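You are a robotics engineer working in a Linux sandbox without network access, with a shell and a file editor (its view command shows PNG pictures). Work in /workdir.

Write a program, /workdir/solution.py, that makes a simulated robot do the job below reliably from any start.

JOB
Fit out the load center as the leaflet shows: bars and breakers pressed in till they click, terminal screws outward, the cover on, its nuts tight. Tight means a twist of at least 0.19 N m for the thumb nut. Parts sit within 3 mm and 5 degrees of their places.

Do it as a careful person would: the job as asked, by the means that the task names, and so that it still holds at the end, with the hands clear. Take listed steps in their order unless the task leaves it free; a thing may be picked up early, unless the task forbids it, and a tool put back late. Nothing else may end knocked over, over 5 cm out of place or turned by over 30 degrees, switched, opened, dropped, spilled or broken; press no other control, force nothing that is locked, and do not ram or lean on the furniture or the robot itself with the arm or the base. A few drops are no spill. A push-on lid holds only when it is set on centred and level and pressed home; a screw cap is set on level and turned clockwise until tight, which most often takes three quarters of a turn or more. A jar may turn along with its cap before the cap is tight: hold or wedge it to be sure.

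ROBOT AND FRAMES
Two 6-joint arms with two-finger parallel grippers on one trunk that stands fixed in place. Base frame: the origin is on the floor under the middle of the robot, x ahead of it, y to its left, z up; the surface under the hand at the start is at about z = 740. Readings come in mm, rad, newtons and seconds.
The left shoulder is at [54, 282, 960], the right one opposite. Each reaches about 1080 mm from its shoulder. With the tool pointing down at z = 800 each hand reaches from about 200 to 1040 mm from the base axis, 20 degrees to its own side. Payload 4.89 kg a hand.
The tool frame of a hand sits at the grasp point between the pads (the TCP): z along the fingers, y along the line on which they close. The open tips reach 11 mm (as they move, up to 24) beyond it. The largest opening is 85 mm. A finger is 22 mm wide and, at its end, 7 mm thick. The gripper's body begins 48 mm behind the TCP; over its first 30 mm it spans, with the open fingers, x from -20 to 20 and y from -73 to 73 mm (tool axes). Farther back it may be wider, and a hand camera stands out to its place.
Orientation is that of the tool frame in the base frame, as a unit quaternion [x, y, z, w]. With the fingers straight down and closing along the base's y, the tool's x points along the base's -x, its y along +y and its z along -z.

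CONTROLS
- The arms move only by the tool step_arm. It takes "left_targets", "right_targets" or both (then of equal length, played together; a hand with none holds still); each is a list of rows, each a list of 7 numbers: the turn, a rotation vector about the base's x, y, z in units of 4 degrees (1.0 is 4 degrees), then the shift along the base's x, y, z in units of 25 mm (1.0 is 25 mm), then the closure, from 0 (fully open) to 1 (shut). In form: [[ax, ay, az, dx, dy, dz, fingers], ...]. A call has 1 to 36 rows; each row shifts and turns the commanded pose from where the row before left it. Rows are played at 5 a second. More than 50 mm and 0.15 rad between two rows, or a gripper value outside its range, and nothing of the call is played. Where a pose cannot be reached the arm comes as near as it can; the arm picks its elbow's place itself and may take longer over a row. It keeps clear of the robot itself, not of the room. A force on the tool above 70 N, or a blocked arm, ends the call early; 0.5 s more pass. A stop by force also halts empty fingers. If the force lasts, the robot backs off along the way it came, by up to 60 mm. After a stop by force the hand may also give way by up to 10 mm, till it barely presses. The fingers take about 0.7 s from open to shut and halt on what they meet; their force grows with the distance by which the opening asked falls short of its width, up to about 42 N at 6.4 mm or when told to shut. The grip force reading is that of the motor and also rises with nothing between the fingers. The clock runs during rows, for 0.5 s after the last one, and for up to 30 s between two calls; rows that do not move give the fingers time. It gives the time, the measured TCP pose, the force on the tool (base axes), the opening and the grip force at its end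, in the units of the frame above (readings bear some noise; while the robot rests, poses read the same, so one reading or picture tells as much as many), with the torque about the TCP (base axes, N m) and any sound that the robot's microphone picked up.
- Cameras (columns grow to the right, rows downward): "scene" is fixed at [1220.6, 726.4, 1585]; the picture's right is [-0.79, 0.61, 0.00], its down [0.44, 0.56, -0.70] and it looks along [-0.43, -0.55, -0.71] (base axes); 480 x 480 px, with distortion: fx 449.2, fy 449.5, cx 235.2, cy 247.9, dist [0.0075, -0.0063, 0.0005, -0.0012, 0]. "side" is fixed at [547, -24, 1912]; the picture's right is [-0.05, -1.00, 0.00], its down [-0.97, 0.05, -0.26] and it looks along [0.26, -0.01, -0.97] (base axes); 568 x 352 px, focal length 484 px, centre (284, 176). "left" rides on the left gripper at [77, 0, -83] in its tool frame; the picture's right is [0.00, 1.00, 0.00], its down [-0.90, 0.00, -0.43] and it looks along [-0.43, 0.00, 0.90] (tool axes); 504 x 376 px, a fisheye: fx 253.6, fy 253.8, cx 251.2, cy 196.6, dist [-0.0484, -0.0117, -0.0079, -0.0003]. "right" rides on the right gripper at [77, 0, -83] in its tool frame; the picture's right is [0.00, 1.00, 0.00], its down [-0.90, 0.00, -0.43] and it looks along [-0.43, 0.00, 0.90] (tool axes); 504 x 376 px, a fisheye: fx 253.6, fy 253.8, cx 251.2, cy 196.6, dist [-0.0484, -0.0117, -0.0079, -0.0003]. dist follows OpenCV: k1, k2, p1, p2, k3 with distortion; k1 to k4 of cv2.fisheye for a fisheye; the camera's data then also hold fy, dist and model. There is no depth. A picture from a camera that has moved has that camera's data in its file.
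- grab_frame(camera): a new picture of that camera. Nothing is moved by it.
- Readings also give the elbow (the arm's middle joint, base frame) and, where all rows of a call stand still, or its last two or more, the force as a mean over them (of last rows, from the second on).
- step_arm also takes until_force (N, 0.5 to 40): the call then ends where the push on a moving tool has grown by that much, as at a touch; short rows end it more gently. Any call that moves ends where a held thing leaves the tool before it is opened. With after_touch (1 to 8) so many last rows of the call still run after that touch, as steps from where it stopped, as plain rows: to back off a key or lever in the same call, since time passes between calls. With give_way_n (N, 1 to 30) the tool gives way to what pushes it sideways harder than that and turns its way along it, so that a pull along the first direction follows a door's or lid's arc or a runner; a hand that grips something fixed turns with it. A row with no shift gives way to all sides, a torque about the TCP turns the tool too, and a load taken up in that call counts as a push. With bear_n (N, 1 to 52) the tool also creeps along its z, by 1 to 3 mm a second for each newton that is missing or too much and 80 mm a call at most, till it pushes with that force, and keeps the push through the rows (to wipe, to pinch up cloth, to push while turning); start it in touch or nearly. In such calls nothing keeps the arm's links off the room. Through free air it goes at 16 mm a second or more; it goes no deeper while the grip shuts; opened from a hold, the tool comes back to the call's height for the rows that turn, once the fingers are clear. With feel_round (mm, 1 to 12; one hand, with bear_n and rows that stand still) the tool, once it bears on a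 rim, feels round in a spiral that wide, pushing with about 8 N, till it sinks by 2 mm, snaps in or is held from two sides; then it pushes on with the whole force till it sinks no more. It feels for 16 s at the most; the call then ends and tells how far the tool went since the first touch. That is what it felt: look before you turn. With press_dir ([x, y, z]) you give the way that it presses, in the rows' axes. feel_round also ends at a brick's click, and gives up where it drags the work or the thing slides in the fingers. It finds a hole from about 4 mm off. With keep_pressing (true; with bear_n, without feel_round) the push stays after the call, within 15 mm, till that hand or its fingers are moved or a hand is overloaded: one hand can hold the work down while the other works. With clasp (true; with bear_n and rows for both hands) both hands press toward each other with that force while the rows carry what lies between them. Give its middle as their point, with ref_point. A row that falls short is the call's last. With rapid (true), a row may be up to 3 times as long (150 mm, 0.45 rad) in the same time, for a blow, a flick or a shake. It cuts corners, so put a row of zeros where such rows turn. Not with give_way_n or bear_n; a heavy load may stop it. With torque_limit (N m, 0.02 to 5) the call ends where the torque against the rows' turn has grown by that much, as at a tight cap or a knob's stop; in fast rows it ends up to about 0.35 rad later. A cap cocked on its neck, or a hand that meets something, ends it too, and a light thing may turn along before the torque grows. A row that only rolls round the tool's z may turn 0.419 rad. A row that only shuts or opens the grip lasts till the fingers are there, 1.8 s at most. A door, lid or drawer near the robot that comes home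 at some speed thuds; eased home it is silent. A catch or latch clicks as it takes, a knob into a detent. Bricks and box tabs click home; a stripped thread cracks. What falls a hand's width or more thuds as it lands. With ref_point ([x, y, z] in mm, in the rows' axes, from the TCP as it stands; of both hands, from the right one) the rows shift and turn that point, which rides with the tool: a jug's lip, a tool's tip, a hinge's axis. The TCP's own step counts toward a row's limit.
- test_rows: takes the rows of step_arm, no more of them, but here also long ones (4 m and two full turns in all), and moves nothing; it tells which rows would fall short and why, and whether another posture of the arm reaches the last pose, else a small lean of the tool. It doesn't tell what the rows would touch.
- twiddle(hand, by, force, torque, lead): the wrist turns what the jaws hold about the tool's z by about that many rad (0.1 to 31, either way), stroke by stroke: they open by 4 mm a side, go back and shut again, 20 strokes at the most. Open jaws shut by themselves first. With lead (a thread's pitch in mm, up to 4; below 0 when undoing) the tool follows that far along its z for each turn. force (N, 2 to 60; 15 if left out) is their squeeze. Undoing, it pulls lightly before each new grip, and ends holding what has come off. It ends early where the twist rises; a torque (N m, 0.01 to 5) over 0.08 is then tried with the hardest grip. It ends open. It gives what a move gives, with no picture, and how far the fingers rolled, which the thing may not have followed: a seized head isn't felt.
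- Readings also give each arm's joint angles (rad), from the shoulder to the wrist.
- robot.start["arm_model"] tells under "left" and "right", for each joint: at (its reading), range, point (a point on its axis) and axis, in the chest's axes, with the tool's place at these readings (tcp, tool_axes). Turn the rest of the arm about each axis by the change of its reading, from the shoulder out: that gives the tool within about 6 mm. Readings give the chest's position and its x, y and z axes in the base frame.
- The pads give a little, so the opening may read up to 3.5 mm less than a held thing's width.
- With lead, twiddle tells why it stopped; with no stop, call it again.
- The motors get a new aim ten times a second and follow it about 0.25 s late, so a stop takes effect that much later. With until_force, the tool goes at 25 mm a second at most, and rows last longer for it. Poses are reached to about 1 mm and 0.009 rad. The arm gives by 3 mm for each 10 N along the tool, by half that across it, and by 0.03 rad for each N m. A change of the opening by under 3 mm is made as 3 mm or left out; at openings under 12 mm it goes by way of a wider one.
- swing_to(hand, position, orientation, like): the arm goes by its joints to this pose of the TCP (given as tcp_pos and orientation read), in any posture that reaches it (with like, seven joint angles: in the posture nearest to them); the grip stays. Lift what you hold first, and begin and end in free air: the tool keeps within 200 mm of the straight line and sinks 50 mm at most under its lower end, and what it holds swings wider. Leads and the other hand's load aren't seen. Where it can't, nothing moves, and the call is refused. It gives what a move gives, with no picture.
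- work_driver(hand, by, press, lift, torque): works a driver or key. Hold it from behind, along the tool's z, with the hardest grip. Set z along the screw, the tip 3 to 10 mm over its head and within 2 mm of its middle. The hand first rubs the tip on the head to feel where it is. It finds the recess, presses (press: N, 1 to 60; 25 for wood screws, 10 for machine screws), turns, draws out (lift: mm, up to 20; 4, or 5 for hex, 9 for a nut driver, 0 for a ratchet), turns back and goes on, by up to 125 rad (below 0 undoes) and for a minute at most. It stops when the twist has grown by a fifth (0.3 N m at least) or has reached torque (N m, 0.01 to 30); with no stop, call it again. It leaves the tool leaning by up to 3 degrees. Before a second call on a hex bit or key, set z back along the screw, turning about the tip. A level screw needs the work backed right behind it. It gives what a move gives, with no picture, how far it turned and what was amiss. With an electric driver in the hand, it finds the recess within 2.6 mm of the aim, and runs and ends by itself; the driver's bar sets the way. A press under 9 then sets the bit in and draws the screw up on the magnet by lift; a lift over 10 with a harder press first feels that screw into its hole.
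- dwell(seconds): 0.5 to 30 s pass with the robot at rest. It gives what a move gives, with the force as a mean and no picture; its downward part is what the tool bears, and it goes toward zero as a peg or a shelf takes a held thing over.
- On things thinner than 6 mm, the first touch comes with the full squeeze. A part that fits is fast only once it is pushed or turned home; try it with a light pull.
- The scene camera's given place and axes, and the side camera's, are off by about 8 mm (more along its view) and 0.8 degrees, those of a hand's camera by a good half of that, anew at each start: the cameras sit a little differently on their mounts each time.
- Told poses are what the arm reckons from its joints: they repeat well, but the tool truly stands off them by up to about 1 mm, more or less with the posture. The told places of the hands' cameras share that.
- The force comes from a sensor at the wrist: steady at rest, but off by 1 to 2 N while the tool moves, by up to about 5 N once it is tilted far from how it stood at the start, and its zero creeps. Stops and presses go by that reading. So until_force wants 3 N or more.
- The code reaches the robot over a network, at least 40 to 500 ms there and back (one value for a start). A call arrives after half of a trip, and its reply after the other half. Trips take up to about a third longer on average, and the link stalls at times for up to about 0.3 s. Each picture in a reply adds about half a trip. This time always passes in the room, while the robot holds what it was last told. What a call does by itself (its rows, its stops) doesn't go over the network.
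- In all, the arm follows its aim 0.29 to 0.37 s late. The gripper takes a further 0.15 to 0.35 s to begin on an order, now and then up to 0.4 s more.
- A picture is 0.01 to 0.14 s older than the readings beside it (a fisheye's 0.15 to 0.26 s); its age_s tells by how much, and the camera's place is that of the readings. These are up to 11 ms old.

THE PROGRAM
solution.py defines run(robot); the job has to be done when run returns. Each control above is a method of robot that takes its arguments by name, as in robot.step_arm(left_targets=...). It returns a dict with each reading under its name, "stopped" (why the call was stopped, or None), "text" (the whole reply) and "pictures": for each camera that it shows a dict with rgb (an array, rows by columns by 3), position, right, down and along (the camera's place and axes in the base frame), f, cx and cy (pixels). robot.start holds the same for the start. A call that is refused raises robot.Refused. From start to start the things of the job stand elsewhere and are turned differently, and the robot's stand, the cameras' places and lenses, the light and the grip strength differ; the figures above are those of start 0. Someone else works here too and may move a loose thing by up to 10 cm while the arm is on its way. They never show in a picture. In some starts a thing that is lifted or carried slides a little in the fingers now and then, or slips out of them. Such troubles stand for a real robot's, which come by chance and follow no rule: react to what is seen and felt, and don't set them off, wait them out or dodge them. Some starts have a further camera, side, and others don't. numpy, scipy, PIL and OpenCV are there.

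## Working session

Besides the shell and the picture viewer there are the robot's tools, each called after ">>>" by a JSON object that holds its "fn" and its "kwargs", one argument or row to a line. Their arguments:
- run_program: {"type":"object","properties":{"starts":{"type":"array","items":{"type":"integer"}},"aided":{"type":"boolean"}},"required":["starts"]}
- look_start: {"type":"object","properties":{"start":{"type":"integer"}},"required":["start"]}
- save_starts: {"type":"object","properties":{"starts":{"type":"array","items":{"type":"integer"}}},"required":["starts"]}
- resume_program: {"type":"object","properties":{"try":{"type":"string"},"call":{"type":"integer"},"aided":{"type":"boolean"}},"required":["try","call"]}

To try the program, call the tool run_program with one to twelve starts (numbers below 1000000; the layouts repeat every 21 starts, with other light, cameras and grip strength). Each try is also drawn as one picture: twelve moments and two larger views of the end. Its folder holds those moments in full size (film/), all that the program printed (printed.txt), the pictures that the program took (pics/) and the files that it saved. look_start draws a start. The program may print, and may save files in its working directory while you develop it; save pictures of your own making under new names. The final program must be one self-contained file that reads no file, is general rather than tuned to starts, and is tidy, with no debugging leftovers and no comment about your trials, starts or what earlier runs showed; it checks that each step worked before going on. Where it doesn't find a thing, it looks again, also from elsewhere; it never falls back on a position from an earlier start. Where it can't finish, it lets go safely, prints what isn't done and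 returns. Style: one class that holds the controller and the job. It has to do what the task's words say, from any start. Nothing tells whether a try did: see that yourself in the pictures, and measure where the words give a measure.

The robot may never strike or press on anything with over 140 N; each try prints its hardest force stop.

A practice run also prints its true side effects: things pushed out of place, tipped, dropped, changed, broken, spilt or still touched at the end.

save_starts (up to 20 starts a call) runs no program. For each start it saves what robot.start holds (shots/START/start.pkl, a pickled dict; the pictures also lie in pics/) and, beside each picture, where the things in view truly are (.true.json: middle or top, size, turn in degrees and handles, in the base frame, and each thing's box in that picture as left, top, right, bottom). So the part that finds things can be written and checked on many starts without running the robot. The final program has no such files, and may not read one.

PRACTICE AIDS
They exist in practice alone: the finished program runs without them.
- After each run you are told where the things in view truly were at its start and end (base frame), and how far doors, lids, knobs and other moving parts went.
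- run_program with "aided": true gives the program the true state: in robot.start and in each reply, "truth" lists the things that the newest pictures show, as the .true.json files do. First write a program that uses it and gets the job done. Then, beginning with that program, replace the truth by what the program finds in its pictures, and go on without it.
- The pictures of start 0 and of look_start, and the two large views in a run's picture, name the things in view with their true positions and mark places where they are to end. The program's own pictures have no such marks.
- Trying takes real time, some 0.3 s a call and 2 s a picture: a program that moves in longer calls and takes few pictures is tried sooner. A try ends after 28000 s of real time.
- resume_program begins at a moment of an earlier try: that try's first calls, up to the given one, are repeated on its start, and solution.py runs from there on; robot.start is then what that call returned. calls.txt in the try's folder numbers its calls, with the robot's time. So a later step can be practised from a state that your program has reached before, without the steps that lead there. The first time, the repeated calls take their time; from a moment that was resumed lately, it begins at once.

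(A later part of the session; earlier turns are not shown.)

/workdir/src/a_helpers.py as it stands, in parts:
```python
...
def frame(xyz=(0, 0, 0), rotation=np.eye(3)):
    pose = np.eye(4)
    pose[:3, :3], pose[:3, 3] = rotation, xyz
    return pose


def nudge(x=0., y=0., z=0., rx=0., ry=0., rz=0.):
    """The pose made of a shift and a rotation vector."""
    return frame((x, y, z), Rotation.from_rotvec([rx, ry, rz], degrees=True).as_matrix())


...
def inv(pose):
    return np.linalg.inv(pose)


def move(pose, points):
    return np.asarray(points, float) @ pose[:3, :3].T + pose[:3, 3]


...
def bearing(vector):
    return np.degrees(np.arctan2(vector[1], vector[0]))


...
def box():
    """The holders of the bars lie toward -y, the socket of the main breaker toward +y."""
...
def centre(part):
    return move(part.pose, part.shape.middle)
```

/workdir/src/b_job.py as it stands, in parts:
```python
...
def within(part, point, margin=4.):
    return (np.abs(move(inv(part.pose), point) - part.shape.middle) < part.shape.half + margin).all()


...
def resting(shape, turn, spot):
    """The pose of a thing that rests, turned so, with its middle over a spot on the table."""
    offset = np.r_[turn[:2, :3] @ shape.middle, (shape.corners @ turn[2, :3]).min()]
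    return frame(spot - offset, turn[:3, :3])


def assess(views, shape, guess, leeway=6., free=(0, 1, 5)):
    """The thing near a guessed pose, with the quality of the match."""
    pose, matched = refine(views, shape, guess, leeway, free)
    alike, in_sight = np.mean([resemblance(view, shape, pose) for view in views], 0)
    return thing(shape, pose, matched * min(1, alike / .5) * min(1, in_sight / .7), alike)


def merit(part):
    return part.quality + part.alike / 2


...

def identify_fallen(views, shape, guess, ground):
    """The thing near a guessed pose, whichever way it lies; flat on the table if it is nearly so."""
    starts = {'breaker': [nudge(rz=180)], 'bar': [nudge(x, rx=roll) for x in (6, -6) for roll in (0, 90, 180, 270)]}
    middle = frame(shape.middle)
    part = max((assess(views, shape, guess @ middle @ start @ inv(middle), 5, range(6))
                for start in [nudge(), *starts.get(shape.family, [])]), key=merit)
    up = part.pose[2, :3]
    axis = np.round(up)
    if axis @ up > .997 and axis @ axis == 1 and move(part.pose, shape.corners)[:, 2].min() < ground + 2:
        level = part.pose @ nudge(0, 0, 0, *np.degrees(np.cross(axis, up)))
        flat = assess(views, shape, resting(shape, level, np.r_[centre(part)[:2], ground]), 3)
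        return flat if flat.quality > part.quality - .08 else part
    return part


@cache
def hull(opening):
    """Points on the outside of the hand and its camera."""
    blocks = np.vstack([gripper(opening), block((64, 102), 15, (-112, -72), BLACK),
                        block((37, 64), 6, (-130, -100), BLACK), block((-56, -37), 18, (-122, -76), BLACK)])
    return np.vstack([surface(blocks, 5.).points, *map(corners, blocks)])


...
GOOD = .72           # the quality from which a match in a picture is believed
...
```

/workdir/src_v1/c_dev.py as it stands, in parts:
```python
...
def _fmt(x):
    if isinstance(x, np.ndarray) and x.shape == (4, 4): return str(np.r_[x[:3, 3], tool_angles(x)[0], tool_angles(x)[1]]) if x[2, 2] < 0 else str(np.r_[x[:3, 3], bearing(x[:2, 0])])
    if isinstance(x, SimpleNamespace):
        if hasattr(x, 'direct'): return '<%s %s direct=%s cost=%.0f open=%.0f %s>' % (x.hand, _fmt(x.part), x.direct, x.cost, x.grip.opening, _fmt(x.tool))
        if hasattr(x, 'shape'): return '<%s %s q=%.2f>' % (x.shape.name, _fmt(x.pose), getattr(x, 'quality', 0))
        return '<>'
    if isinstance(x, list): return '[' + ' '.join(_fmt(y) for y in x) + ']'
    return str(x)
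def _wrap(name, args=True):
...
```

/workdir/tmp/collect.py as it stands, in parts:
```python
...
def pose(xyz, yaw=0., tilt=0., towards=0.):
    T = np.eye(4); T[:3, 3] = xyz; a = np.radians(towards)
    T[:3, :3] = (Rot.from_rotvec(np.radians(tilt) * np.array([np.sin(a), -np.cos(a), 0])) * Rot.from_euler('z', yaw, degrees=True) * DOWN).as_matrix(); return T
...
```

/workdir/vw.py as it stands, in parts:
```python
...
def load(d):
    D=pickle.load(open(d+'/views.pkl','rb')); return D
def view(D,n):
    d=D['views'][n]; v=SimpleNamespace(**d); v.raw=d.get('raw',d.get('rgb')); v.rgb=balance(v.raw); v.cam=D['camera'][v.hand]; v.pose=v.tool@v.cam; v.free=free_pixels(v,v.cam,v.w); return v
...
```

```bash
cd /workdir && sed -n 330,720p src/b_job.py
```

```text
            for opening in (43., OPEN):
                self.jaws[hand] = opening
                fingers.append((self.look_from(hand, tool_pose((*spot, TABLE + 140))), gripper(self.reading[hand + '_opening'])))
            offset, matched = fit_edges(fingers, lambda v: [inv(MOUNT @ nudge(*v))] * 2, np.zeros(6),
                                        (6, 6, 6, .3, .3, .3), (30, 20, 12, 6, 3, 2), 1.5)
            self.camera[hand] = MOUNT @ nudge(*offset)
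            if matched < GOOD:
                continue
            view = self.look_from(hand, tool_pose((spot[0] + 290, spot[1], TABLE + 250)))
            guesses = [refine([view], BOX, guess, 10) for _, guess in search(view, BOX, TABLE, view.tool[:3, 3], 300)[:3]]
            pose, matched = max(guesses, key=lambda guess: guess[1], default=(None, 0))
            if matched < .6:
                continue
            views = [view] + [self.look_from(hand, tool_pose(pose[:3, 3] + [-10, 0, 160], yaw)) for yaw in (120, 60, -120, -60, 0)]
            pose = at_height(pose, self.feel_height(hand, move(pose, (-52, 0, PLATE))) - PLATE)

            def poses_of(v):
                camera = MOUNT @ nudge(*v[:6])
                return [inv(camera)] * 2 + [inv(each.tool @ camera) @ pose @ nudge(*v[6:9], rz=v[9]) for each in views]
            values, matched = fit_edges(fingers + [(each, BOX.blocks) for each in views], poses_of, np.r_[offset, 0, 0, 0, 0],
                                        (6, 6, 6, .5, .5, .5, 10, 10, .02, 3), (6, 4, 3, 2, 2))
            if matched > .6:
                self.camera[hand] = MOUNT @ nudge(*values[:6])
                self.box[hand] = thing(BOX, pose @ nudge(*values[6:9], rz=values[9]))
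                return True
        return False

    def feel_height(self, hand, point):
        """The height of the surface near a point, by a light touch with the fingertips."""
        self.jaws[hand] = 20.
        tool = tool_pose(point + [0, 0, tip(20)])
        self.travel(hand, raised(tool, 25))
        self.go(hand, raised(tool, -20), pace=2, touch=3)
        self.go(hand, raised(self.aim[hand], -1.5))
        height = self.tool(hand)[2, 3] - tip(self.reading[hand + '_opening'])
        self.go(hand, raised(tool, 25))
        return height

    def ground(self, hand):
        return self.box[hand].pose[2, 3]

    def fitted(self):
        """The box and what is in it so far."""
        return [part for box in list(self.box.values())[:1]
                for part in [box] + [thing(place.shape, box.pose @ place.pose) for place in LEAFLET[:len(LEAFLET) - len(self.todo)]]]

    def wanted(self):
        return list({place.shape.name: place.shape for place in self.todo}.values())

    def spot(self, view, middle, radius):
        """The upright loose parts that the view shows round a point."""
        found = []
        for shape in self.wanted():
            plain, ground = without_glare(view, shape), self.ground(view.hand)
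            guesses = [guess for _, guess in search(plain, shape, ground, middle, radius)
                       if not within(self.box[view.hand], guess[:3, 3])][:6]
            guesses += [at_height(part.pose, ground) for part in self.loose
                        if part.shape is shape and part.pose[2, 2] > .999 and apart(part, middle) < 30]
            found += [identify(plain, shape, guess) for guess in guesses]
        return [part for part in found if part.quality > GOOD and not within(self.box[view.hand], centre(part))
                and not any(phantom.shape is part.shape and apart(phantom, centre(part)) < 8 and part.quality < phantom.quality + .08
                            for phantom in self.phantoms)]

    def note(self, found):
        """Take the best of the things found in place of what was thought to stand there."""
        kept = []
        for part in sorted(found, key=merit, reverse=True):
            if not any(clash(other, part) for other in kept):
                kept.append(part)
        covers = [part for part in kept + self.loose if part.shape is COVER]
        kept = [part for part in kept if part.shape is COVER or not any(within(cover, centre(part), 0) for cover in covers)]
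        self.loose = kept + [old for old in self.loose if not any(clash(new, old) for new in kept)]
        return kept

    def forget(self, part):
        self.loose = [other for other in self.loose if other is not part]

    def lacks(self, shape):
        return sum(part.shape is shape for part in self.loose) < sum(place.shape is shape for place in self.todo)

    def survey(self, shift=0):
        """Look over the whole table afresh; shift picks other places to look from."""
        views = []
        for hand, side in SIDES.items():
            self.cross(hand, self.above(hand, self.aim[hand]))
            self.jaws[hand] = OPEN
            for x, y, lean in ((610, 110, 0), (650, 400, 0), (800, 270, 0), (840, 490, 0), (1010, 400, 20), (990, 170, 25)):
                views.append(self.look_from(hand, tool_pose((x - abs(shift), side * (y + shift), TABLE + 230), 0, (lean, 0))))
        self.loose = []
        self.note([part for view in views for part in self.spot(view, view.pose[:3, 3] + [60, 0, 0], 240)])
        for shape in self.wanted():
            if self.lacks(shape):
                for guess in self.hunt(shape, views, (780, 0), 640)[:4]:
                    if self.lacks(shape):
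                        self.examine(shape, move(guess, shape.middle))

    def hunt(self, shape, views, middle, radius):
        """Poses, however tipped, at which a thing would explain what the known ones don't, best first."""
        ground = self.ground(views[0].hand)
        sights = [(view, evidence(view, shape, self.loose + self.fitted())) for view in views]
        results = []
        for clue in [clue for clue in clues(sights, shape, np.r_[middle[:2], ground], radius) if 420 < clue[0] < 1130][:8]:
            nearest = sorted(sights, key=lambda sight: -sight[0].pose[:3, 2] @ (clue - sight[0].pose[:3, 3])
                             / np.sum((clue - sight[0].pose[:3, 3]) ** 2))
            results.append(rummage(nearest[:4], shape, clue, ground))
        return [pose for pose, score in sorted(results, key=lambda result: -result[1]) if score > .15]

    def examine(self, shape, point):
        """Look from three sides for a thing near a point, however it lies, and for the things round it."""
        hand = min(SIDES, key=lambda hand: self.posture(hand, tool_pose(point)).stretch)
        heading = self.posture(hand, tool_pose(point)).heading
        poses = [self.vantage(hand, point, heading + turn, self.skyline() + 60) for turn in (110, 0, -110)]
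        self.jaws[hand] = OPEN
        views = [self.look_from(hand, pose) for pose in poses if pose is not None]
        if len(views) < 2:
            return
        self.note([part for view in views for part in self.spot(view, point, 160) if part.shape is not shape])
        self.loose = [part for part in self.loose if part.shape is not shape or apart(part, point) > 40]
        plain = [without_glare(view, shape) for view in views]
        for guess in self.hunt(shape, views, point, 150)[:3]:
            part = identify_fallen(plain, shape, guess, self.ground(hand))
            if part.quality > GOOD - .08 and not any(clash(part, other) and merit(other) > merit(part) + .1
                                                     for other in self.loose + self.fitted()[1:]):
                self.loose = [part] + [other for other in self.loose if not clash(other, part)]
                return

    def measure_hold(self):
        """See how far the held thing has slid in the fingers: along the tool's x, along its z, and about its y."""
        held = self.held
        view, pivot = self.look(held.hand), nudge(z=tip(held.grip.width) - 6)

        def placed(v):
            return pivot @ nudge(*v) @ inv(pivot) @ held.pose
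        values, matched = fit_edges([(view, held.shape.blocks)], lambda v: [inv(self.camera[held.hand]) @ placed(v)],
                                    np.zeros(6), (3, .3, 4, .3, 4, .3), (12, 6, 3, 2), 2.)
        held.seen = values, matched
        return values[[0, 2, 4]]

    # -------------------------------------------------------------------------------- planning

    def seat_pose(self, hand, place, hold):
        """The pose in its place that the hand reaches best for a thing held so, or None."""
        turns = range(0, 360, 15 if place.shape is NUT else 360 // place.shape.symmetry)
        poses = [self.box[hand].pose @ place.pose @ nudge(rz=turn) for turn in turns]
        pose = min(poses, key=lambda pose: abs(self.posture(hand, pose @ inv(hold)).roll))
        tool = pose @ inv(hold)
        return pose if self.reaches(hand, tool, raised(tool, self.skyline() - pose[2, 3])) else None

    def ways_to_take(self, shape):
        """The grips for a shape, each with the cost of putting it down from there."""
        if shape.name not in self.grips:
            ways = [(way, stances(shape, inv(way.tool))) for way in grips(shape)]
            self.grips[shape.name] = [(way, downs[0][0]) for way, downs in ways if downs]
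        return self.grips[shape.name]

    def plan(self, part, place):
        """The best hand and grip for a part: one that can fit it, else one that can stand it up or bring it nearer."""
        upright, options = part.pose[2, 2] > .9986, []
        for way, onward in self.ways_to_take(part.shape):
            tool = part.pose @ way.rolled @ way.tool
            if lean_of(tool) < MOST_LEAN and abs(tool[2, 1]) < .6 and (upright or not way.roll):
                final = way.final and upright and place is not None
                options.append((way.cost + lean_of(tool) ** 2 / 80 + onward + 100 * (not final), way, tool, final))
        heights = relief([other for other in self.loose if other is not part] + self.fitted())
        maps = {margin: widened(heights, margin) for margin in (8, 5, 3, 2)}
        rise, best = self.skyline() - TABLE, None
        for least, way, tool, final in sorted(options, key=lambda option: option[0]):
            if best and least > best.cost:
                break
            for hand in SIDES:
                if not self.reaches(hand, tool, raised(tool, rise)):
                    continue
                points, posture = self.outside(hand, tool, way.opening), self.posture(hand, tool)
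                lifts = {margin: max(0, (np.maximum(under(tops, points), self.ground(hand)) + 1.5 - points[:, 2]).max())
                         for margin, tops in maps.items()}
                risk, lift = min((5 * (8 - margin) + 3 * lift + 1e3 * (lift > way.spare), lift) for margin, lift in lifts.items())
                direct = final and lift < 2.5 and self.seat_pose(hand, place, inv(way.tool)) is not None
                cost = least + risk + 100 * (final and not direct) + abs(posture.roll) / 20 + posture.stretch / 100
                if cost < (best.cost if best else 1e3):
                    best = SimpleNamespace(part=part, hand=hand, grip=way, tool=raised(tool, lift), direct=direct, cost=cost)
        return best

    def choose(self, place):
        """The best plan for one of the parts that suit a place; if all are hemmed in, one to move a neighbour."""
        parts = [part for part in self.loose if part.shape is place.shape]
        plans = [plan for plan in (self.plan(part, place) for part in parts) if plan]
        if not plans:
            near = [other for other in self.loose if any(0 < apart(other, centre(part)) < 70 + other.shape.half.max() for part in parts)]
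            near.sort(key=lambda other: min(apart(other, centre(part)) for part in parts))
            plans = [plan for plan in (self.plan(other, None) for other in near[:3]) if plan][:1]
        return min(plans, key=lambda plan: plan.cost - 100 * min(plan.part.quality, .85), default=None)

    def free_spot(self):
        """The tool's pose for putting the held thing down as upright as can be, where there is room round it, or None."""
        held, heights = self.held, relief(self.loose + self.fitted())
        tops, room = widened(heights, 8), cv2.distanceTransform(np.uint8(heights == 0), cv2.DIST_L2, 3)
        spots = np.array([move(self.box[held.hand].pose, (x, y, 0)) for x in range(-270, -60, 40) for y in range(-420, 421, 30)])
        costs = np.linalg.norm(spots - move(self.box[held.hand].pose, (-250, 0, 0)), axis=1) / 8 - np.minimum(under(room, spots), 130)
        for _, stance in stances(held.shape, held.pose):
            for spot in spots[np.argsort(costs)][:120]:
                poses = [resting(held.shape, nudge(rz=turn) @ stance, spot) for turn in range(0, 360, 15)]
                for pose in sorted(poses, key=lambda pose: abs(self.posture(held.hand, pose @ inv(held.pose)).roll)):
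                    tool, footprint = pose @ inv(held.pose), move(pose, held.shape.skin.points)
                    if under(tops, footprint).any() or footprint[:, 0].min() < 465 or np.abs(footprint[:, 1]).max() > 600:
                        continue
                    points = self.outside(held.hand, tool, held.grip.opening)
                    if self.reaches(held.hand, tool, self.above(held.hand, tool)) and \
                            (points[:, 2] > np.maximum(under(tops, points) + 6, spot[2] + .3)).all():
                        return tool
        return None

    # -------------------------------------------------------------------------------- handling

    def holds(self):
        return not self.held.lost and abs(self.reading[self.held.hand + '_opening'] - self.held.grip.width) < 4

    def check(self, plan):
        """Look closely at the part of a plan. Returns it as it lies now, or None if it isn't there."""
        hand, part = plan.hand, plan.part
        self.jaws[hand] = plan.grip.opening
        pose = self.above(hand, plan.tool)
        if lean_of(pose) > 25:
            better = self.vantage(hand, centre(part), tool_angles(pose)[0], self.skyline() + 40)
            pose = pose if better is None else better
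        view = self.look_from(hand, pose)
        if part.pose[2, 2] < .999 or part.pose[2, 3] > self.ground(hand) + 2.5:
            found = assess([without_glare(view, part.shape)], part.shape, part.pose)
            self.forget(part)
            self.loose += [found] * int(found.quality > GOOD - .12)
        else:
            found = min([new for new in self.note(self.spot(view, centre(part), 130)) if new.shape is part.shape],
                        key=lambda new: apart(new, centre(part)), default=None)
            self.forget(part)
        return found if any(found is other for other in self.loose) and apart(found, centre(part)) < 20 else None

    def pick(self, plan, place):
        """Look closely at the part, take it and lift it. True if it was in the hand."""
        for _ in range(3):
            last, part = plan, self.check(plan)
            if part is None:
                self.phantoms.append(last.part)
                self.examine(last.part.shape, centre(last.part))
                return False
            plan = self.plan(part, place if part.shape is place.shape else None)
            if plan is None:
                return False
            if plan.hand == last.hand and apart(part, centre(last.part)) < 10:
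                break
        hand, way = plan.hand, plan.grip
        self.jaws[hand] = way.opening
        start = self.above(hand, plan.tool)
        self.travel(hand, start)
        self.settle(hand, start)
        if self.go(hand, plan.tool, pace=5, touch=6) or self.tool(hand)[2, 3] < plan.tool[2, 3] + 2:
            self.set_jaws(hand, max(0, way.width - 8))
            self.held = SimpleNamespace(hand=hand, shape=plan.part.shape, grip=way, direct=plan.direct, lost=False,
                                        pose=inv(plan.tool) @ plan.part.pose @ way.rolled)
            if self.holds():
                self.forget(plan.part)
                self.go(hand, at_height(self.aim[hand], self.over(hand, self.aim[hand])), pace=12)
                return True
            self.held = None
            self.set_jaws(hand, way.opening)
        self.go(hand, start, pace=15)
        self.phantoms.append(plan.part)
        self.examine(plan.part.shape, centre(plan.part))
        return False

    def let_go(self):
        """Ease off the push, open the fingers and rise."""
        hand, opening = self.held.hand, self.held.grip.opening
        self.held = None
        self.go(hand, at_height(self.aim[hand], max(self.aim[hand][2, 3], self.tool(hand)[2, 3] - 1)))
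        self.set_jaws(hand, opening)
        self.go(hand, self.above(hand, self.aim[hand]), pace=15)

    def set_down(self):
        """Put the held thing down on a free spot, as a rule in front of the box, where both hands reach it."""
        held, hand = self.held, self.held.hand
        tool = self.free_spot()
        if tool is None or not (self.travel(hand, self.above(hand, tool)) and self.holds()):
            return False
        if self.go(hand, raised(tool, 12), pace=5, touch=6):
            self.go(hand, raised(tool, -10), pace=1.5, touch=3)
        if not self.holds():
            return False
        self.loose.append(thing(held.shape, tool @ held.pose))
        self.phantoms = [phantom for phantom in self.phantoms if apart(phantom, centre(self.loose[-1])) > 30]
        self.let_go()
        return True

    def lower(self, place, slack, play, force):
        """Bring the held thing down into its place, shifting it by up to play till it gets within slack."""
        held, hand = self.held, self.held.hand
        nominal = self.seat_pose(hand, place, held.pose) @ inv(held.pose)
        if not (self.travel(hand, self.above(hand, nominal)) and self.holds()):
            return False
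        self.measure_hold()
        shifts = [(0, 0)] + [ring * play / 2 * along(angle) for ring in (1, 2) for angle in (0, 180, 90, 270, 45, 225, 135, 315)]
        height = self.aim[hand][2, 3]
        for shift in shifts:
            tool = frame(self.box[hand].pose[:3, :3] @ [*(place.bias + shift), 0]) @ nominal
            self.settle(hand, at_height(tool, height))
            held.weight = self.force(hand)
            if height < tool[2, 3] + slack + 20 or self.go(hand, raised(tool, slack + 16), pace=4, touch=5):
                self.go(hand, raised(tool, -6), pace=2, touch=4)
            clicks = self.clicks
            self.push(force, tool[2, 3] + slack)
            if not self.holds():
                return False
            if self.clicks > clicks or self.tool(hand)[2, 3] < tool[2, 3] + slack:
                return True
            height = self.tool(hand)[2, 3] + 5
            self.go(hand, at_height(self.aim[hand], height))
        return False

    def push(self, force, floor=0.):
        """Push down step by step, giving way to the sides, till a click, that force or the floor height."""
        hand, clicks = self.held.hand, self.clicks
        for _ in range(16):
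            felt = self.force(hand) - self.held.weight
            if self.clicks > clicks or felt[2] > force or self.tool(hand)[2, 3] < floor or not self.holds():
                break
            aside = np.where(np.abs(felt[:2]) > 2, np.clip(felt[:2] * .15, -1, 1), 0)
            if not self.go(hand, frame((*aside, -3)) @ self.aim[hand]):
                break

    def click_in(self, place):
        clicks = self.clicks
        if self.lower(place, 3.5, 2.4, 16) and self.clicks == clicks:
            self.push(55)
        return self.clicks > clicks

    def put_cover_on(self, place):
        return self.lower(place, 2.5, 2., 8)

    def screw_on(self, place):
        hand = self.held.hand
        if not self.lower(place, 11, 2., 6):
            return False
        for _ in range(6):
            self.take_reading(self.robot.twiddle(hand=hand, by=31, force=15, torque=NUT_TORQUE, lead=1.))
            self.aim[hand] = self.tool(hand)
            self.jaws[hand] = self.reading[hand + '_opening']
            if 'twist' in (self.reading['stopped'] or ''):
                return True
        return False

    def fit(self, place):
        """Fetch a part for the place and fit it. True once it is fast."""
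        method = {'cover': self.put_cover_on, 'nut': self.screw_on}.get(place.shape.family, self.click_in)
        shifts = [0, 50, -50]
        for _ in range(24):
            plan = self.choose(place)
            if plan is None:
                if not shifts:
                    return False
                self.survey(shifts.pop(0))
            elif self.pick(plan, place):
                if self.holds() and self.held.direct and method(place):
                    self.let_go()
                    return True
                if self.holds() and self.set_down():
                    continue
                if self.holds():
                    return False
                self.held = None
                self.survey()
        return False

    def run(self):
        if all(self.calibrate(hand) for hand in SIDES):
            while self.todo and self.fit(self.todo[0]):
                self.todo.pop(0)
        for hand in SIDES:
            self.cross(hand, self.rest(hand))
        if self.todo:
            print('Not fitted:', ', '.join(place.shape.name for place in self.todo))


def run(robot):
    Fitter(robot).run()
```

```bash
cd /workdir && cat src/c_dev.py mk.sh vw.py tools.py; cat tmp/t_hunt.py tmp/e_drop.py; ls runs tmp
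```

```text
# ---- development hooks
import time as _time, traceback as _tb, pickle as _pk
np.set_printoptions(precision=1, suppress=True, linewidth=250)
_log = open('log.txt', 'w'); _depth = [0]; _views = []; _calls = [0]
def log(*a): print(' ' * _depth[0] + ' '.join(str(x) for x in a), file=_log, flush=True)
def _fmt(x):
    if isinstance(x, np.ndarray) and x.shape == (4, 4): return str(np.r_[x[:3, 3], tool_angles(x)[0], tool_angles(x)[1]]) if x[2, 2] < 0 else str(np.r_[x[:3, 3], bearing(x[:2, 0])])
    if isinstance(x, SimpleNamespace):
        if hasattr(x, 'direct'): return '<%s %s direct=%s cost=%.0f open=%.0f %s>' % (x.hand, _fmt(x.part), x.direct, x.cost, x.grip.opening, _fmt(x.tool))
        if hasattr(x, 'shape'): return '<%s %s q=%.2f>' % (x.shape.name, _fmt(x.pose), getattr(x, 'quality', 0))
        return '<>'
    if isinstance(x, list): return '[' + ' '.join(_fmt(y) for y in x) + ']'
    return str(x)
def _wrap(name, args=True):
    f = getattr(Fitter, name)
    def g(self, *a, **k):
        log(name, 't%.0f' % self.reading['time_s'], 'call', _calls[0], *([_fmt(x) for x in a] if args else [])); _depth[0] += 1
        r = f(self, *a, **k); _depth[0] -= 1
        if r is not None: log('=>', name, _fmt(r))
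        if name == 'measure_hold': log('   seen', self.held.shape.name, self.held.seen[0], '%.2f' % self.held.seen[1], self._truth(self.held))
        if name == 'calibrate' and r: log('   cam', unnudge(inv(MOUNT) @ self.camera[a[0]]).round(2).tolist(), 'box', unnudge(self.box[a[0]].pose).round(2).tolist())
        if name == 'survey': [log('   ', _fmt(p)) for p in self.loose]
        return r
    setattr(Fitter, name, g)
for _n in 'feel_height calibrate survey measure_hold pick look_round let_go set_down lower push fit update'.split() + globals().get('DEV_MORE', []):
    if hasattr(Fitter, _n): _wrap(_n, _n != 'update')
def _truth(self, held):
    T = self.tool(held.hand); c = move(T @ held.pose, (0, 0, held.shape.top / 2))
    L = [t for t in (getattr(self, '_tr', None) or []) if np.linalg.norm(t['centre'] - c) < 25]
    return [('true-assumed', (np.array(t['centre']) - c) @ T[:3, :3], 'yaw', float(round(wrap((t['yaw'] + 90 - bearing((T @ held.pose)[:2, 0])) * 2) / 2, 1)), 'tilt', t['tilt']) for t in L]
Fitter._truth = _truth
class _Spy:
    def __init__(s, robot): s.r = robot; s.start = robot.start; s.Refused = robot.Refused; s.f = None
    def __getattr__(s, n):
        def g(**k):
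            r = getattr(s.r, n)(**k); _calls[0] += 1
            tr = r.get('truth')
            if tr: s.f._tr = tr['things'] if isinstance(tr, dict) else tr
            if n == 'grab_frame': return r
            h = k.get('hand') or ('left' if 'left_targets' in k else 'right')
            T = frame(r[h + '_tcp_pos'], Rotation.from_quat(r[h + '_orientation']).as_matrix())
            extra = [l[:260] for l in r['text'].split('\n') if not l.startswith(('left_', 'right_', 'chest', 'time_s', 'left joints', 'right joints', 'truth', 'stopped'))]
            st = r['stopped'] or ''
            log('.', _calls[0], n[:4], h[0], 'n%d' % len(k.get(h + '_targets', [])), 'u%s' % k.get('until_force', ''), _fmt(T), 'F', np.array(r[h + '_contact_force']), 'op', r[h + '_opening'], 'TOUCH' if 'as much as was asked' in st else st[:330], *extra)
            return r
        return g
_look = Fitter.look
def look(self, hand):
    v = _look(self, hand); _views.append(dict(call=_calls[0], hand=hand, raw=v.raw, f=v.f, c=v.c, k=v.k, tool=v.tool, pose=v.pose, w=self.reading[hand + '_opening'],
        held=None if self.held is None else (self.held.shape.name, self.held.pose, self.held.grip.width), truth=getattr(self, '_tr', None)))
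    log('. %d look %d' % (_calls[0], len(_views) - 1)); return v
Fitter.look = look
def run(robot):
    spy = _Spy(robot); f = spy.f = Fitter(spy); t0 = _time.time()
    try: globals().get('DEV_RUN', Fitter.run)(f)
    except Exception: print(_tb.format_exc()[-900:]); log(_tb.format_exc())
    _pk.dump(dict(views=_views, camera=f.camera, box={h: b.pose for h, b in f.box.items()}), open('views.pkl', 'wb'))
    print('left', len(f.todo), 'pics', len(_views), 'cpu %.0f real %.0f' % (_time.process_time(), _time.time() - t0))
#!/bin/bash
# mk.sh [extra.py]  -> development build ; mk.sh final -> clean build
cd /workdir
cat src/a_helpers.py src/b_job.py > core.py
if [ "$1" = final ]; then cp core.py solution.py; else cat core.py $1 src/c_dev.py > solution.py; fi
python3 -m py_compile solution.py
"""vw.py run_dir n n n ... : montage of the program's views (with the held model drawn)"""
import sys,pickle; from core import *
from tools import montage
KINDS={k.name:k for k in (NEUTRAL,GROUND,MAIN,DOUBLE,B15,B20,TANDEM,COVER,NUT)}
def load(d):
    D=pickle.load(open(d+'/views.pkl','rb')); return D
def view(D,n):
    d=D['views'][n]; v=SimpleNamespace(**d); v.raw=d.get('raw',d.get('rgb')); v.rgb=balance(v.raw); v.cam=D['camera'][v.hand]; v.pose=v.tool@v.cam; v.free=free_pixels(v,v.cam,v.w); return v
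def draw(v,items=(),s=1.):
    im=cv2.resize(v.raw,None,fx=s,fy=s,interpolation=cv2.INTER_CUBIC)
    for blocks,M,col in items:
        P=outline(blocks,1.5)[0]; o=inv(M)[:3,3]; L=np.linalg.norm(P-o,axis=1); ok=cast(blocks,o,(P-o)/L[:,None])[0]>L-.3
        for p in ((to_pixels(v,move(M,P[ok]))+.5)*s).astype(int):
            if 0<=p[0]<im.shape[1] and 0<=p[1]<im.shape[0]: im[p[1],p[0]]=col
    return im[::-1,::-1,::-1].copy()
if __name__=='__main__':
    D=load(sys.argv[1]); ns=[int(x) for x in sys.argv[2:]]; ims=[]
    for n in ns:
        v=view(D,n); ims.append(draw(v,[(KINDS[v.held[0]].blocks,inv(v.cam)@v.held[1],(0,255,255))] if v.held else ()))
    montage(ims,'tmp/m1.png',min(3,len(ns)),labels=ns)
import numpy as np, cv2, pickle, json, os, glob
from PIL import Image
def montage(files, out, cols=3, scale=1.0, labels=None):
    ims=[cv2.imread(f) if isinstance(f,str) else f for f in files]
    h=max(i.shape[0] for i in ims); w=max(i.shape[1] for i in ims)
    rows=(len(ims)+cols-1)//cols
    M=np.zeros((rows*h,cols*w,3),np.uint8)
    for k,i in enumerate(ims):
        r,c=divmod(k,cols)
        M[r*h:r*h+i.shape[0],c*w:c*w+i.shape[1]]=i
        if labels: cv2.putText(M,str(labels[k]),(c*w+4,r*h+16),cv2.FONT_HERSHEY_SIMPLEX,0.55,(0,255,0),2)
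    if scale!=1: M=cv2.resize(M,None,fx=scale,fy=scale,interpolation=cv2.INTER_CUBIC if scale>1 else cv2.INTER_AREA)
    cv2.imwrite(out,M)

def cam_axes(c):
    R=np.array([c['right'],c['down'],c['along']],float)
    u,s,vt=np.linalg.svd(R); return u@vt
def project(c,P):
    P=np.asarray(P,float); sh=P.shape[:-1]
    q=(P.reshape(-1,3)-np.asarray(c['position']))@cam_axes(c).T
    fy=c.get('fy',c['f']); m=c.get('model')
    if m=='fisheye':
        r=np.hypot(q[:,0],q[:,1]); th=np.arctan2(r,q[:,2]); k=c['dist']; t2=th*th
        d=th*(1+t2*(k[0]+t2*(k[1]+t2*(k[2]+t2*k[3]))))/np.maximum(r,1e-9)
        x,y=q[:,0]*d,q[:,1]*d
    else:
        x,y=q[:,0]/q[:,2],q[:,1]/q[:,2]
        if m=='radial':
            k1,k2,p1,p2,k3=c['dist']; r2=x*x+y*y; g=1+r2*(k1+r2*(k2+r2*k3))
            x,y=x*g+2*p1*x*y+p2*(r2+2*x*x),y*g+p1*(r2+2*y*y)+2*p2*x*y
    return np.stack([c['cx']+c['f']*x,c['cy']+fy*y],-1).reshape(*sh,2)
def rays(c,uv):
    uv=np.asarray(uv,float).reshape(-1,2); fy=c.get('fy',c['f'])
    x=(uv[:,0]-c['cx'])/c['f']; y=(uv[:,1]-c['cy'])/fy; m=c.get('model')
    if m=='fisheye':
        d=np.hypot(x,y); th=d.copy(); k=c['dist']
        for _ in range(20):
            t2=th*th; th=d/(1+t2*(k[0]+t2*(k[1]+t2*(k[2]+t2*k[3]))))
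        s=np.sin(th)/np.maximum(d,1e-9); q=np.stack([x*s,y*s,np.cos(th)],-1)
    else:
        if m=='radial':
            k1,k2,p1,p2,k3=c['dist']; x0,y0=x.copy(),y.copy()
            for _ in range(10):
                r2=x*x+y*y; g=1+r2*(k1+r2*(k2+r2*k3))
                x,y=(x0-2*p1*x*y-p2*(r2+2*x*x))/g,(y0-p1*(r2+2*y*y)-2*p2*x*y)/g
        q=np.stack([x,y,np.ones_like(x)],-1); q/=np.linalg.norm(q,axis=1)[:,None]
    return q@cam_axes(c)
def onz(c,uv,z):
    d=rays(c,uv); p=np.asarray(c['position'],float)
    return p+d*((z-p[2])/d[:,2])[:,None]
def tri(cs,uvs):
    A=np.zeros((3,3));b=np.zeros(3)
    for c,uv in zip(cs,uvs):
        d=rays(c,uv)[0]; M=np.eye(3)-np.outer(d,d); A+=M; b+=M@np.asarray(c['position'])
    return np.linalg.solve(A,b)
def loadpic(png):
    c=json.load(open(png[:-4]+'.json')); c['rgb']=np.array(Image.open(png).convert('RGB')); return c
def ortho(c,x0,x1,y0,y1,z,res=0.5):
    """picture from above: rows run from x1 (far) to x0, columns from y1 (left) to y0"""
    xs=np.arange(x1,x0,-res); ys=np.arange(y1,y0,-res)
    X,Y=np.meshgrid(xs,ys,indexing='ij')
    uv=project(c,np.stack([X,Y,np.full_like(X,z)],-1)).astype(np.float32)
    return cv2.remap(c['rgb'],uv[...,0],uv[...,1],cv2.INTER_CUBIC)
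def save(f,rgb): Image.fromarray(np.ascontiguousarray(rgb)).save(f)
import sys,time; sys.path.insert(0,'/workdir')
from vw import *
np.set_printoptions(precision=1,suppress=True)
D=load('runs/013_start4')
f=Fitter.__new__(Fitter); f.box={h:thing(BOX,p) for h,p in D['box'].items()}; f.loose=[]; f.phantoms=[]; f.todo=list(LEAFLET)
V=[view(D,n) for n in range(22,34)]
t=time.time()
import os
if os.path.exists('tmp/loose013.pkl'): f.loose=[thing(KINDS[n],p,q,a) for n,p,q,a in pickle.load(open('tmp/loose013.pkl','rb'))]
else:
    f.note([p for v in V for p in f.spot(v,v.pose[:3,3]+[60,0,0],240)])
    for p in f.loose: print(p.shape.name,p.pose[:3,3],round(p.quality,2),round(float(p.alike),2))
    pickle.dump([(p.shape.name,p.pose,p.quality,p.alike) for p in f.loose],open('tmp/loose013.pkl','wb'))
print('t',time.time()-t)
f.loose=[p for p in f.loose if p.shape.family!='bar' and p.quality>.79]
import core
R=core.rummage
def rum(*a):
    p,s=R(*a); print('    clue',a[2],'->',move(p,a[1].middle),'up',p[2,:3].round(2).tolist(),round(float(s),2)); return p,s
core.rummage=rum
out=[]
for sh in (NEUTRAL,GROUND,MAIN,DOUBLE,B20,TANDEM):
    t=time.time(); print(sh.name); g=f.hunt(sh,V,(780,0),640); print('  t %.0f'%(time.time()-t)); out.append((sh.name,g))
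pickle.dump(out,open('tmp/hunt013.pkl','wb'))

import pickle as _p
def DEV_RUN(f):
    D=_p.load(open('/workdir/runs/012_start4/views.pkl','rb'))
    f.camera=D['camera']; f.box={h:SimpleNamespace(shape=BOX,pose=p) for h,p in D['box'].items()}
    f.jaws={'left':OPEN,'right':OPEN}
    f.survey()
    for shape,dx,dy in ((GROUND,-60,-60),(NUT,0,-30),(MAIN,-30,30),(TANDEM,-30,50),(B20,10,60),(DOUBLE,-50,10),(B15,20,40),(NUT,-150,100)):
        place=[p for p in LEAFLET if p.shape is shape][0]
        for _ in range(2):
            plan=f.choose(place)
            if plan and f.pick(plan,place):
                h=f.held.hand; up=at_height(f.aim[h],f.travel_height(h)); f.go(h,up)
                f.go(h,frame((dx/2,dy/2,0))@up@nudge(rx=8)); f.jaws[h]=f.held.grip.opening; f.held=None
                f.go(h,frame((dx,dy,0))@up@nudge(rx=8),pace=12)
                break
    f.survey()
    for h,x,y in (('right',560,0),('left',900,300),('right',760,-260),('right',950,-280)):
        for ang in (0,120,240):
            p=tool_pose((x+60*np.cos(np.radians(ang))-(x>850)*40,y+60*np.sin(np.radians(ang)),TABLE+160),0,((x>850)*12,0))
            f.look_from(h,p)
runs:
002_start0
003_start0
004_start0
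005_start0
006_start0
007_start0
008_start1
008_start10
008_start2
008_start3
008_start4
008_start5
008_start6
008_start7
008_start8
008_start9
009_start1
010_start1
011_start1
011_start2
012_start2
012_start3
012_start4
012_start5
013_start4

tmp:
a.py
cal.pkl
collect.py
d1.py
e_drop.py
e_noise.py
fit.pkl
hunt013.pkl
loose013.pkl
m1.png
m2.png
o1.py
o2.py
o3.py
o4.py
o5.py
o6.py
rec.pkl
t_cal.py
t_det.py
t_hunt.py
t_plan.py
t_plan2.py
t_rep.py
v1.py
v2.py
v3.py
v4.py
v5.py
```

```bash
cd /workdir && python3 - <<'E'
import re
s=open('src/b_job.py').read()
old=s[s.index('def identify_fallen'):s.index('@cache\ndef hull')]
new='''def laid_flat(shape, pose, ground):
    """The pose in which a thing lies once it has settled on the side that is nearest to the table."""
    up = pose[2, :3]
    axis = np.sign(up) * (np.arange(3) == np.abs(up).argmax())
    turn = Rotation.align_vectors([up], [axis])[0].as_matrix()
    return resting(shape, pose[:3, :3] @ turn, np.r_[move(pose, shape.middle)[:2], ground])


def identify_fallen(views, shape, guess, ground):
    """The thing near a guessed pose, whichever way it lies; flat on the table unless it is clearly not."""
    starts = {'breaker': [nudge(rz=180)], 'bar': [nudge(x, rx=roll) for x in (4, -4) for roll in (0, 90, 180, 270)]}
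    middle = frame(shape.middle)
    guesses = [guess @ middle @ start @ inv(middle) for start in [nudge(), *starts.get(shape.family, [])]]
    tipped = max((assess(views, shape, pose, 5, range(6)) for pose in guesses), key=merit)
    flat = max((assess(views, shape, laid_flat(shape, pose, ground), 5) for pose in guesses + [tipped.pose]), key=merit)
    return flat if merit(flat) > merit(tipped) - .08 else tipped


'''
s=s.replace(old,new)
s=s.replace("return [part for part in found if part.quality > GOOD and not within(self.box[view.hand], centre(part))","return [part for part in found if part.quality > GOOD and not within(self.box[view.hand], centre(part), 8)")
open('src/b_job.py','w').write(s)
d=open('src/c_dev.py').read()
d=d.replace("'feel_height calibrate survey measure_hold pick look_round let_go set_down lower push fit update'","'feel_height calibrate survey measure_hold pick check examine hunt choose free_spot let_go set_down lower push fit screw_on'")
d=d.replace("_wrap(_n, _n != 'update')","_wrap(_n, _n != 'hunt')")
d=d.replace("(0, 0, held.shape.top / 2)","held.shape.middle")
d=d.replace("""        if hasattr(x, 'direct'): return""","""        if hasattr(x, 'blocks'): return x.name
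        if hasattr(x, 'direct'): return""")
d=d.replace("""'<%s %s q=%.2f>' % (x.shape.name, _fmt(x.pose), getattr(x, 'quality', 0))""","""'<%s %s%s q=%.2f>' % (x.shape.name, np.r_[centre(x), bearing(x.pose[:2, 0])], '' if x.pose[2, 2] > .9999 else ' up%s' % x.pose[2, :3].round(2).tolist(), getattr(x, 'quality', 0))""")
open('src/c_dev.py','w').write(d)
E
./mk.sh; python3 - <<'E'
import json,glob
t=json.load(open(glob.glob('/workdir/shots/1/pics/*scene.true.json')[0]))
print(json.dumps(t)[:3000])
E
python3 -c "import scipy; print(scipy.__version__)"
```

```text
{"time_s": 0.0, "things": [{"name": "panel cover", "centre": [754.0, 386.0, 759.0], "size": [340.0, 230.0, 38.0], "yaw": -90.0, "tilt": 0, "foot_top_z": [740.0, 778.0], "box": [105, 114, 217, 213]}, {"name": "double breaker", "centre": [980.0, -193.0, 773.0], "size": [51.0, 76.0, 66.0], "yaw": -63.0, "tilt": 0, "foot_top_z": [740.0, 806.0], "box": [310, 259, 347, 300]}, {"name": "branch breaker", "centre": [836.0, -302.0, 773.0], "size": [25.0, 76.0, 66.0], "yaw": -90.0, "tilt": 0, "foot_top_z": [740.0, 806.0], "box": [282, 327, 319, 358]}, {"name": "branch breaker", "centre": [731.0, -347.0, 773.0], "size": [25.0, 76.0, 66.0], "yaw": -102.0, "tilt": 0, "foot_top_z": [740.0, 806.0], "box": [249, 369, 289, 395]}, {"name": "branch breaker", "centre": [836.0, -419.0, 773.0], "size": [25.0, 76.0, 66.0], "yaw": -121.0, "tilt": 0, "foot_top_z": [740.0, 806.0], "box": [309, 379, 350, 402]}, {"name": "branch breaker", "centre": [740.0, -199.0, 773.0], "size": [25.0, 76.0, 66.0], "yaw": -90.0, "tilt": 0, "foot_top_z": [740.0, 806.0], "box": [224, 307, 259, 336]}, {"name": "branch breaker", "centre": [655.0, -430.0, 773.0], "size": [25.0, 76.0, 66.0], "yaw": -85.0, "tilt": 0, "foot_top_z": [740.0, 806.0], "box": [235, 418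, 276, 455]}, {"name": "branch breaker", "centre": [853.0, -234.0, 773.0], "size": [25.0, 76.0, 66.0], "yaw": -83.0, "tilt": 0, "foot_top_z": [740.0, 806.0], "box": [275, 298, 309, 331]}, {"name": "double breaker", "centre": [956.0, -413.0, 773.0], "size": [51.0, 76.0, 66.0], "yaw": -68.0, "tilt": 0, "foot_top_z": [740.0, 806.0], "box": [352, 340, 397, 388]}, {"name": "branch breaker", "centre": [646.0, -271.0, 773.0], "size": [25.0, 76.0, 66.0], "yaw": -114.0, "tilt": 0, "foot_top_z": [740.0, 806.0], "box": [199, 356, 235, 377]}, {"name": "branch breaker", "centre": [835.0, -352.0, 773.0], "size": [25.0, 76.0, 66.0], "yaw": -96.0, "tilt": 0, "foot_top_z": [740.0, 806.0], "box": [292, 349, 332, 377]}, {"name": "main breaker", "centre": [970.0, -316.0, 773.0], "size": [51.0, 76.0, 66.0], "yaw": -106.0, "tilt": 0, "foot_top_z": [740.0, 806.0], "box": [333, 306, 376, 341]}, {"name": "neutral bar", "centre": [900.0, 246.0, 750.0], "size": [12.0, 100.0, 21.0], "yaw": -7.0, "tilt": 0, "foot_top_z": [740.0, 761.0], "box": [215, 159, 229, 183]}, {"name": "ground bar", "centre": [1076.0, 314.0, 750.0], "size": [12.0, 100.0, 21.0], "yaw": 31.0, "tilt": 0, "foot_top_z": [740.0, 761.0], "box": [250, 131, 280, 150]}, {"name": "thumb nut", "centre": [1065.0, 215.0, 747.0], "size": [26.0, 26.0, 14.0], "yaw": -113.0, "tilt": 0, "foot_top_z": [740.0, 754.0], "box": [272, 159, 281, 167]}, {"name": "thumb nut", "centre": [957.0, 334.0, 747.0], "size": [26.0, 26.0, 14.0], "yaw": -122.0, "tilt": 0, "foot_top_z": [740.0, 754.0], "box": [223, 144, 232, 152]}]}
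1.16.1
```

>>> {"fn": "run_program", "kwargs": {
  "starts": [1],
  "aided": true
}}

```text
start 1: the program ran to its end; ended at 2046 s after 657 calls; force stops 0; side effects: none; picture: runs/014_start1/film.png
truly, at the start (base frame, mm): panel cover middle [754.0, 386.0, 759.0], turned -90.0 degrees; double breaker middle [980.0, -193.0, 773.0], turned -63.0 degrees; branch breaker middle [836.0, -302.0, 773.0], turned -90.0 degrees; branch breaker middle [731.0, -347.0, 773.0], turned -102.0 degrees; branch breaker middle [836.0, -419.0, 773.0], turned -121.0 degrees; branch breaker middle [740.0, -199.0, 773.0], turned -90.0 degrees; branch breaker middle [655.0, -430.0, 773.0], turned -85.0 degrees; branch breaker middle [853.0, -234.0, 773.0], turned -83.0 degrees; double breaker middle [956.0, -413.0, 773.0], turned -68.0 degrees; branch breaker middle [646.0, -271.0, 773.0], turned -114.0 degrees; branch breaker middle [835.0, -352.0, 773.0], turned -96.0 degrees; main breaker middle [970.0, -316.0, 773.0], turned -106.0 degrees; neutral bar middle [900.0, 246.0, 750.0], turned -7.0 degrees; ground bar middle [1076.0, 314.0, 750.0], turned 31.0 degrees; thumb nut middle [1065.0, 215.0, 747.0], turned -113.0 degrees; thumb nut middle [957.0, 334.0, 747.0], turned -122.0 degrees
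truly, at the end (base frame, mm): panel cover middle [820.0, 0.0, 821.0], turned -90.0 degrees; double breaker middle [779.0, 0.0, 787.0], turned 90.0 degrees; branch breaker middle [861.0, -66.0, 787.0], turned -90.0 degrees; branch breaker middle [779.0, -66.0, 787.0], turned 90.0 degrees; branch breaker middle [861.0, -39.0, 787.0], turned -90.0 degrees; branch breaker middle [861.0, 13.0, 787.0], turned -90.0 degrees; branch breaker middle [779.0, 39.0, 787.0], turned 90.0 degrees; branch breaker middle [779.0, -39.0, 787.0], turned 90.0 degrees; double breaker middle [861.0, 52.0, 787.0], turned -90.0 degrees; branch breaker middle [861.0, -13.0, 787.0], turned -90.0 degrees; branch breaker middle [779.0, 65.0, 787.0], turned 90.0 degrees; main breaker middle [820.0, 122.0, 787.0], turned -90.0 degrees; neutral bar middle [820.0, -106.0, 781.0], turned -90.0 degrees; ground bar middle [820.0, -142.0, 781.0], turned 90.0 degrees; thumb nut middle [723.0, -152.0, 812.0], turned -152.0 degrees; thumb nut middle [723.0, 152.0, 812.0], turned -156.0 degrees
left 0 pics 74 cpu 122 real 1570
```

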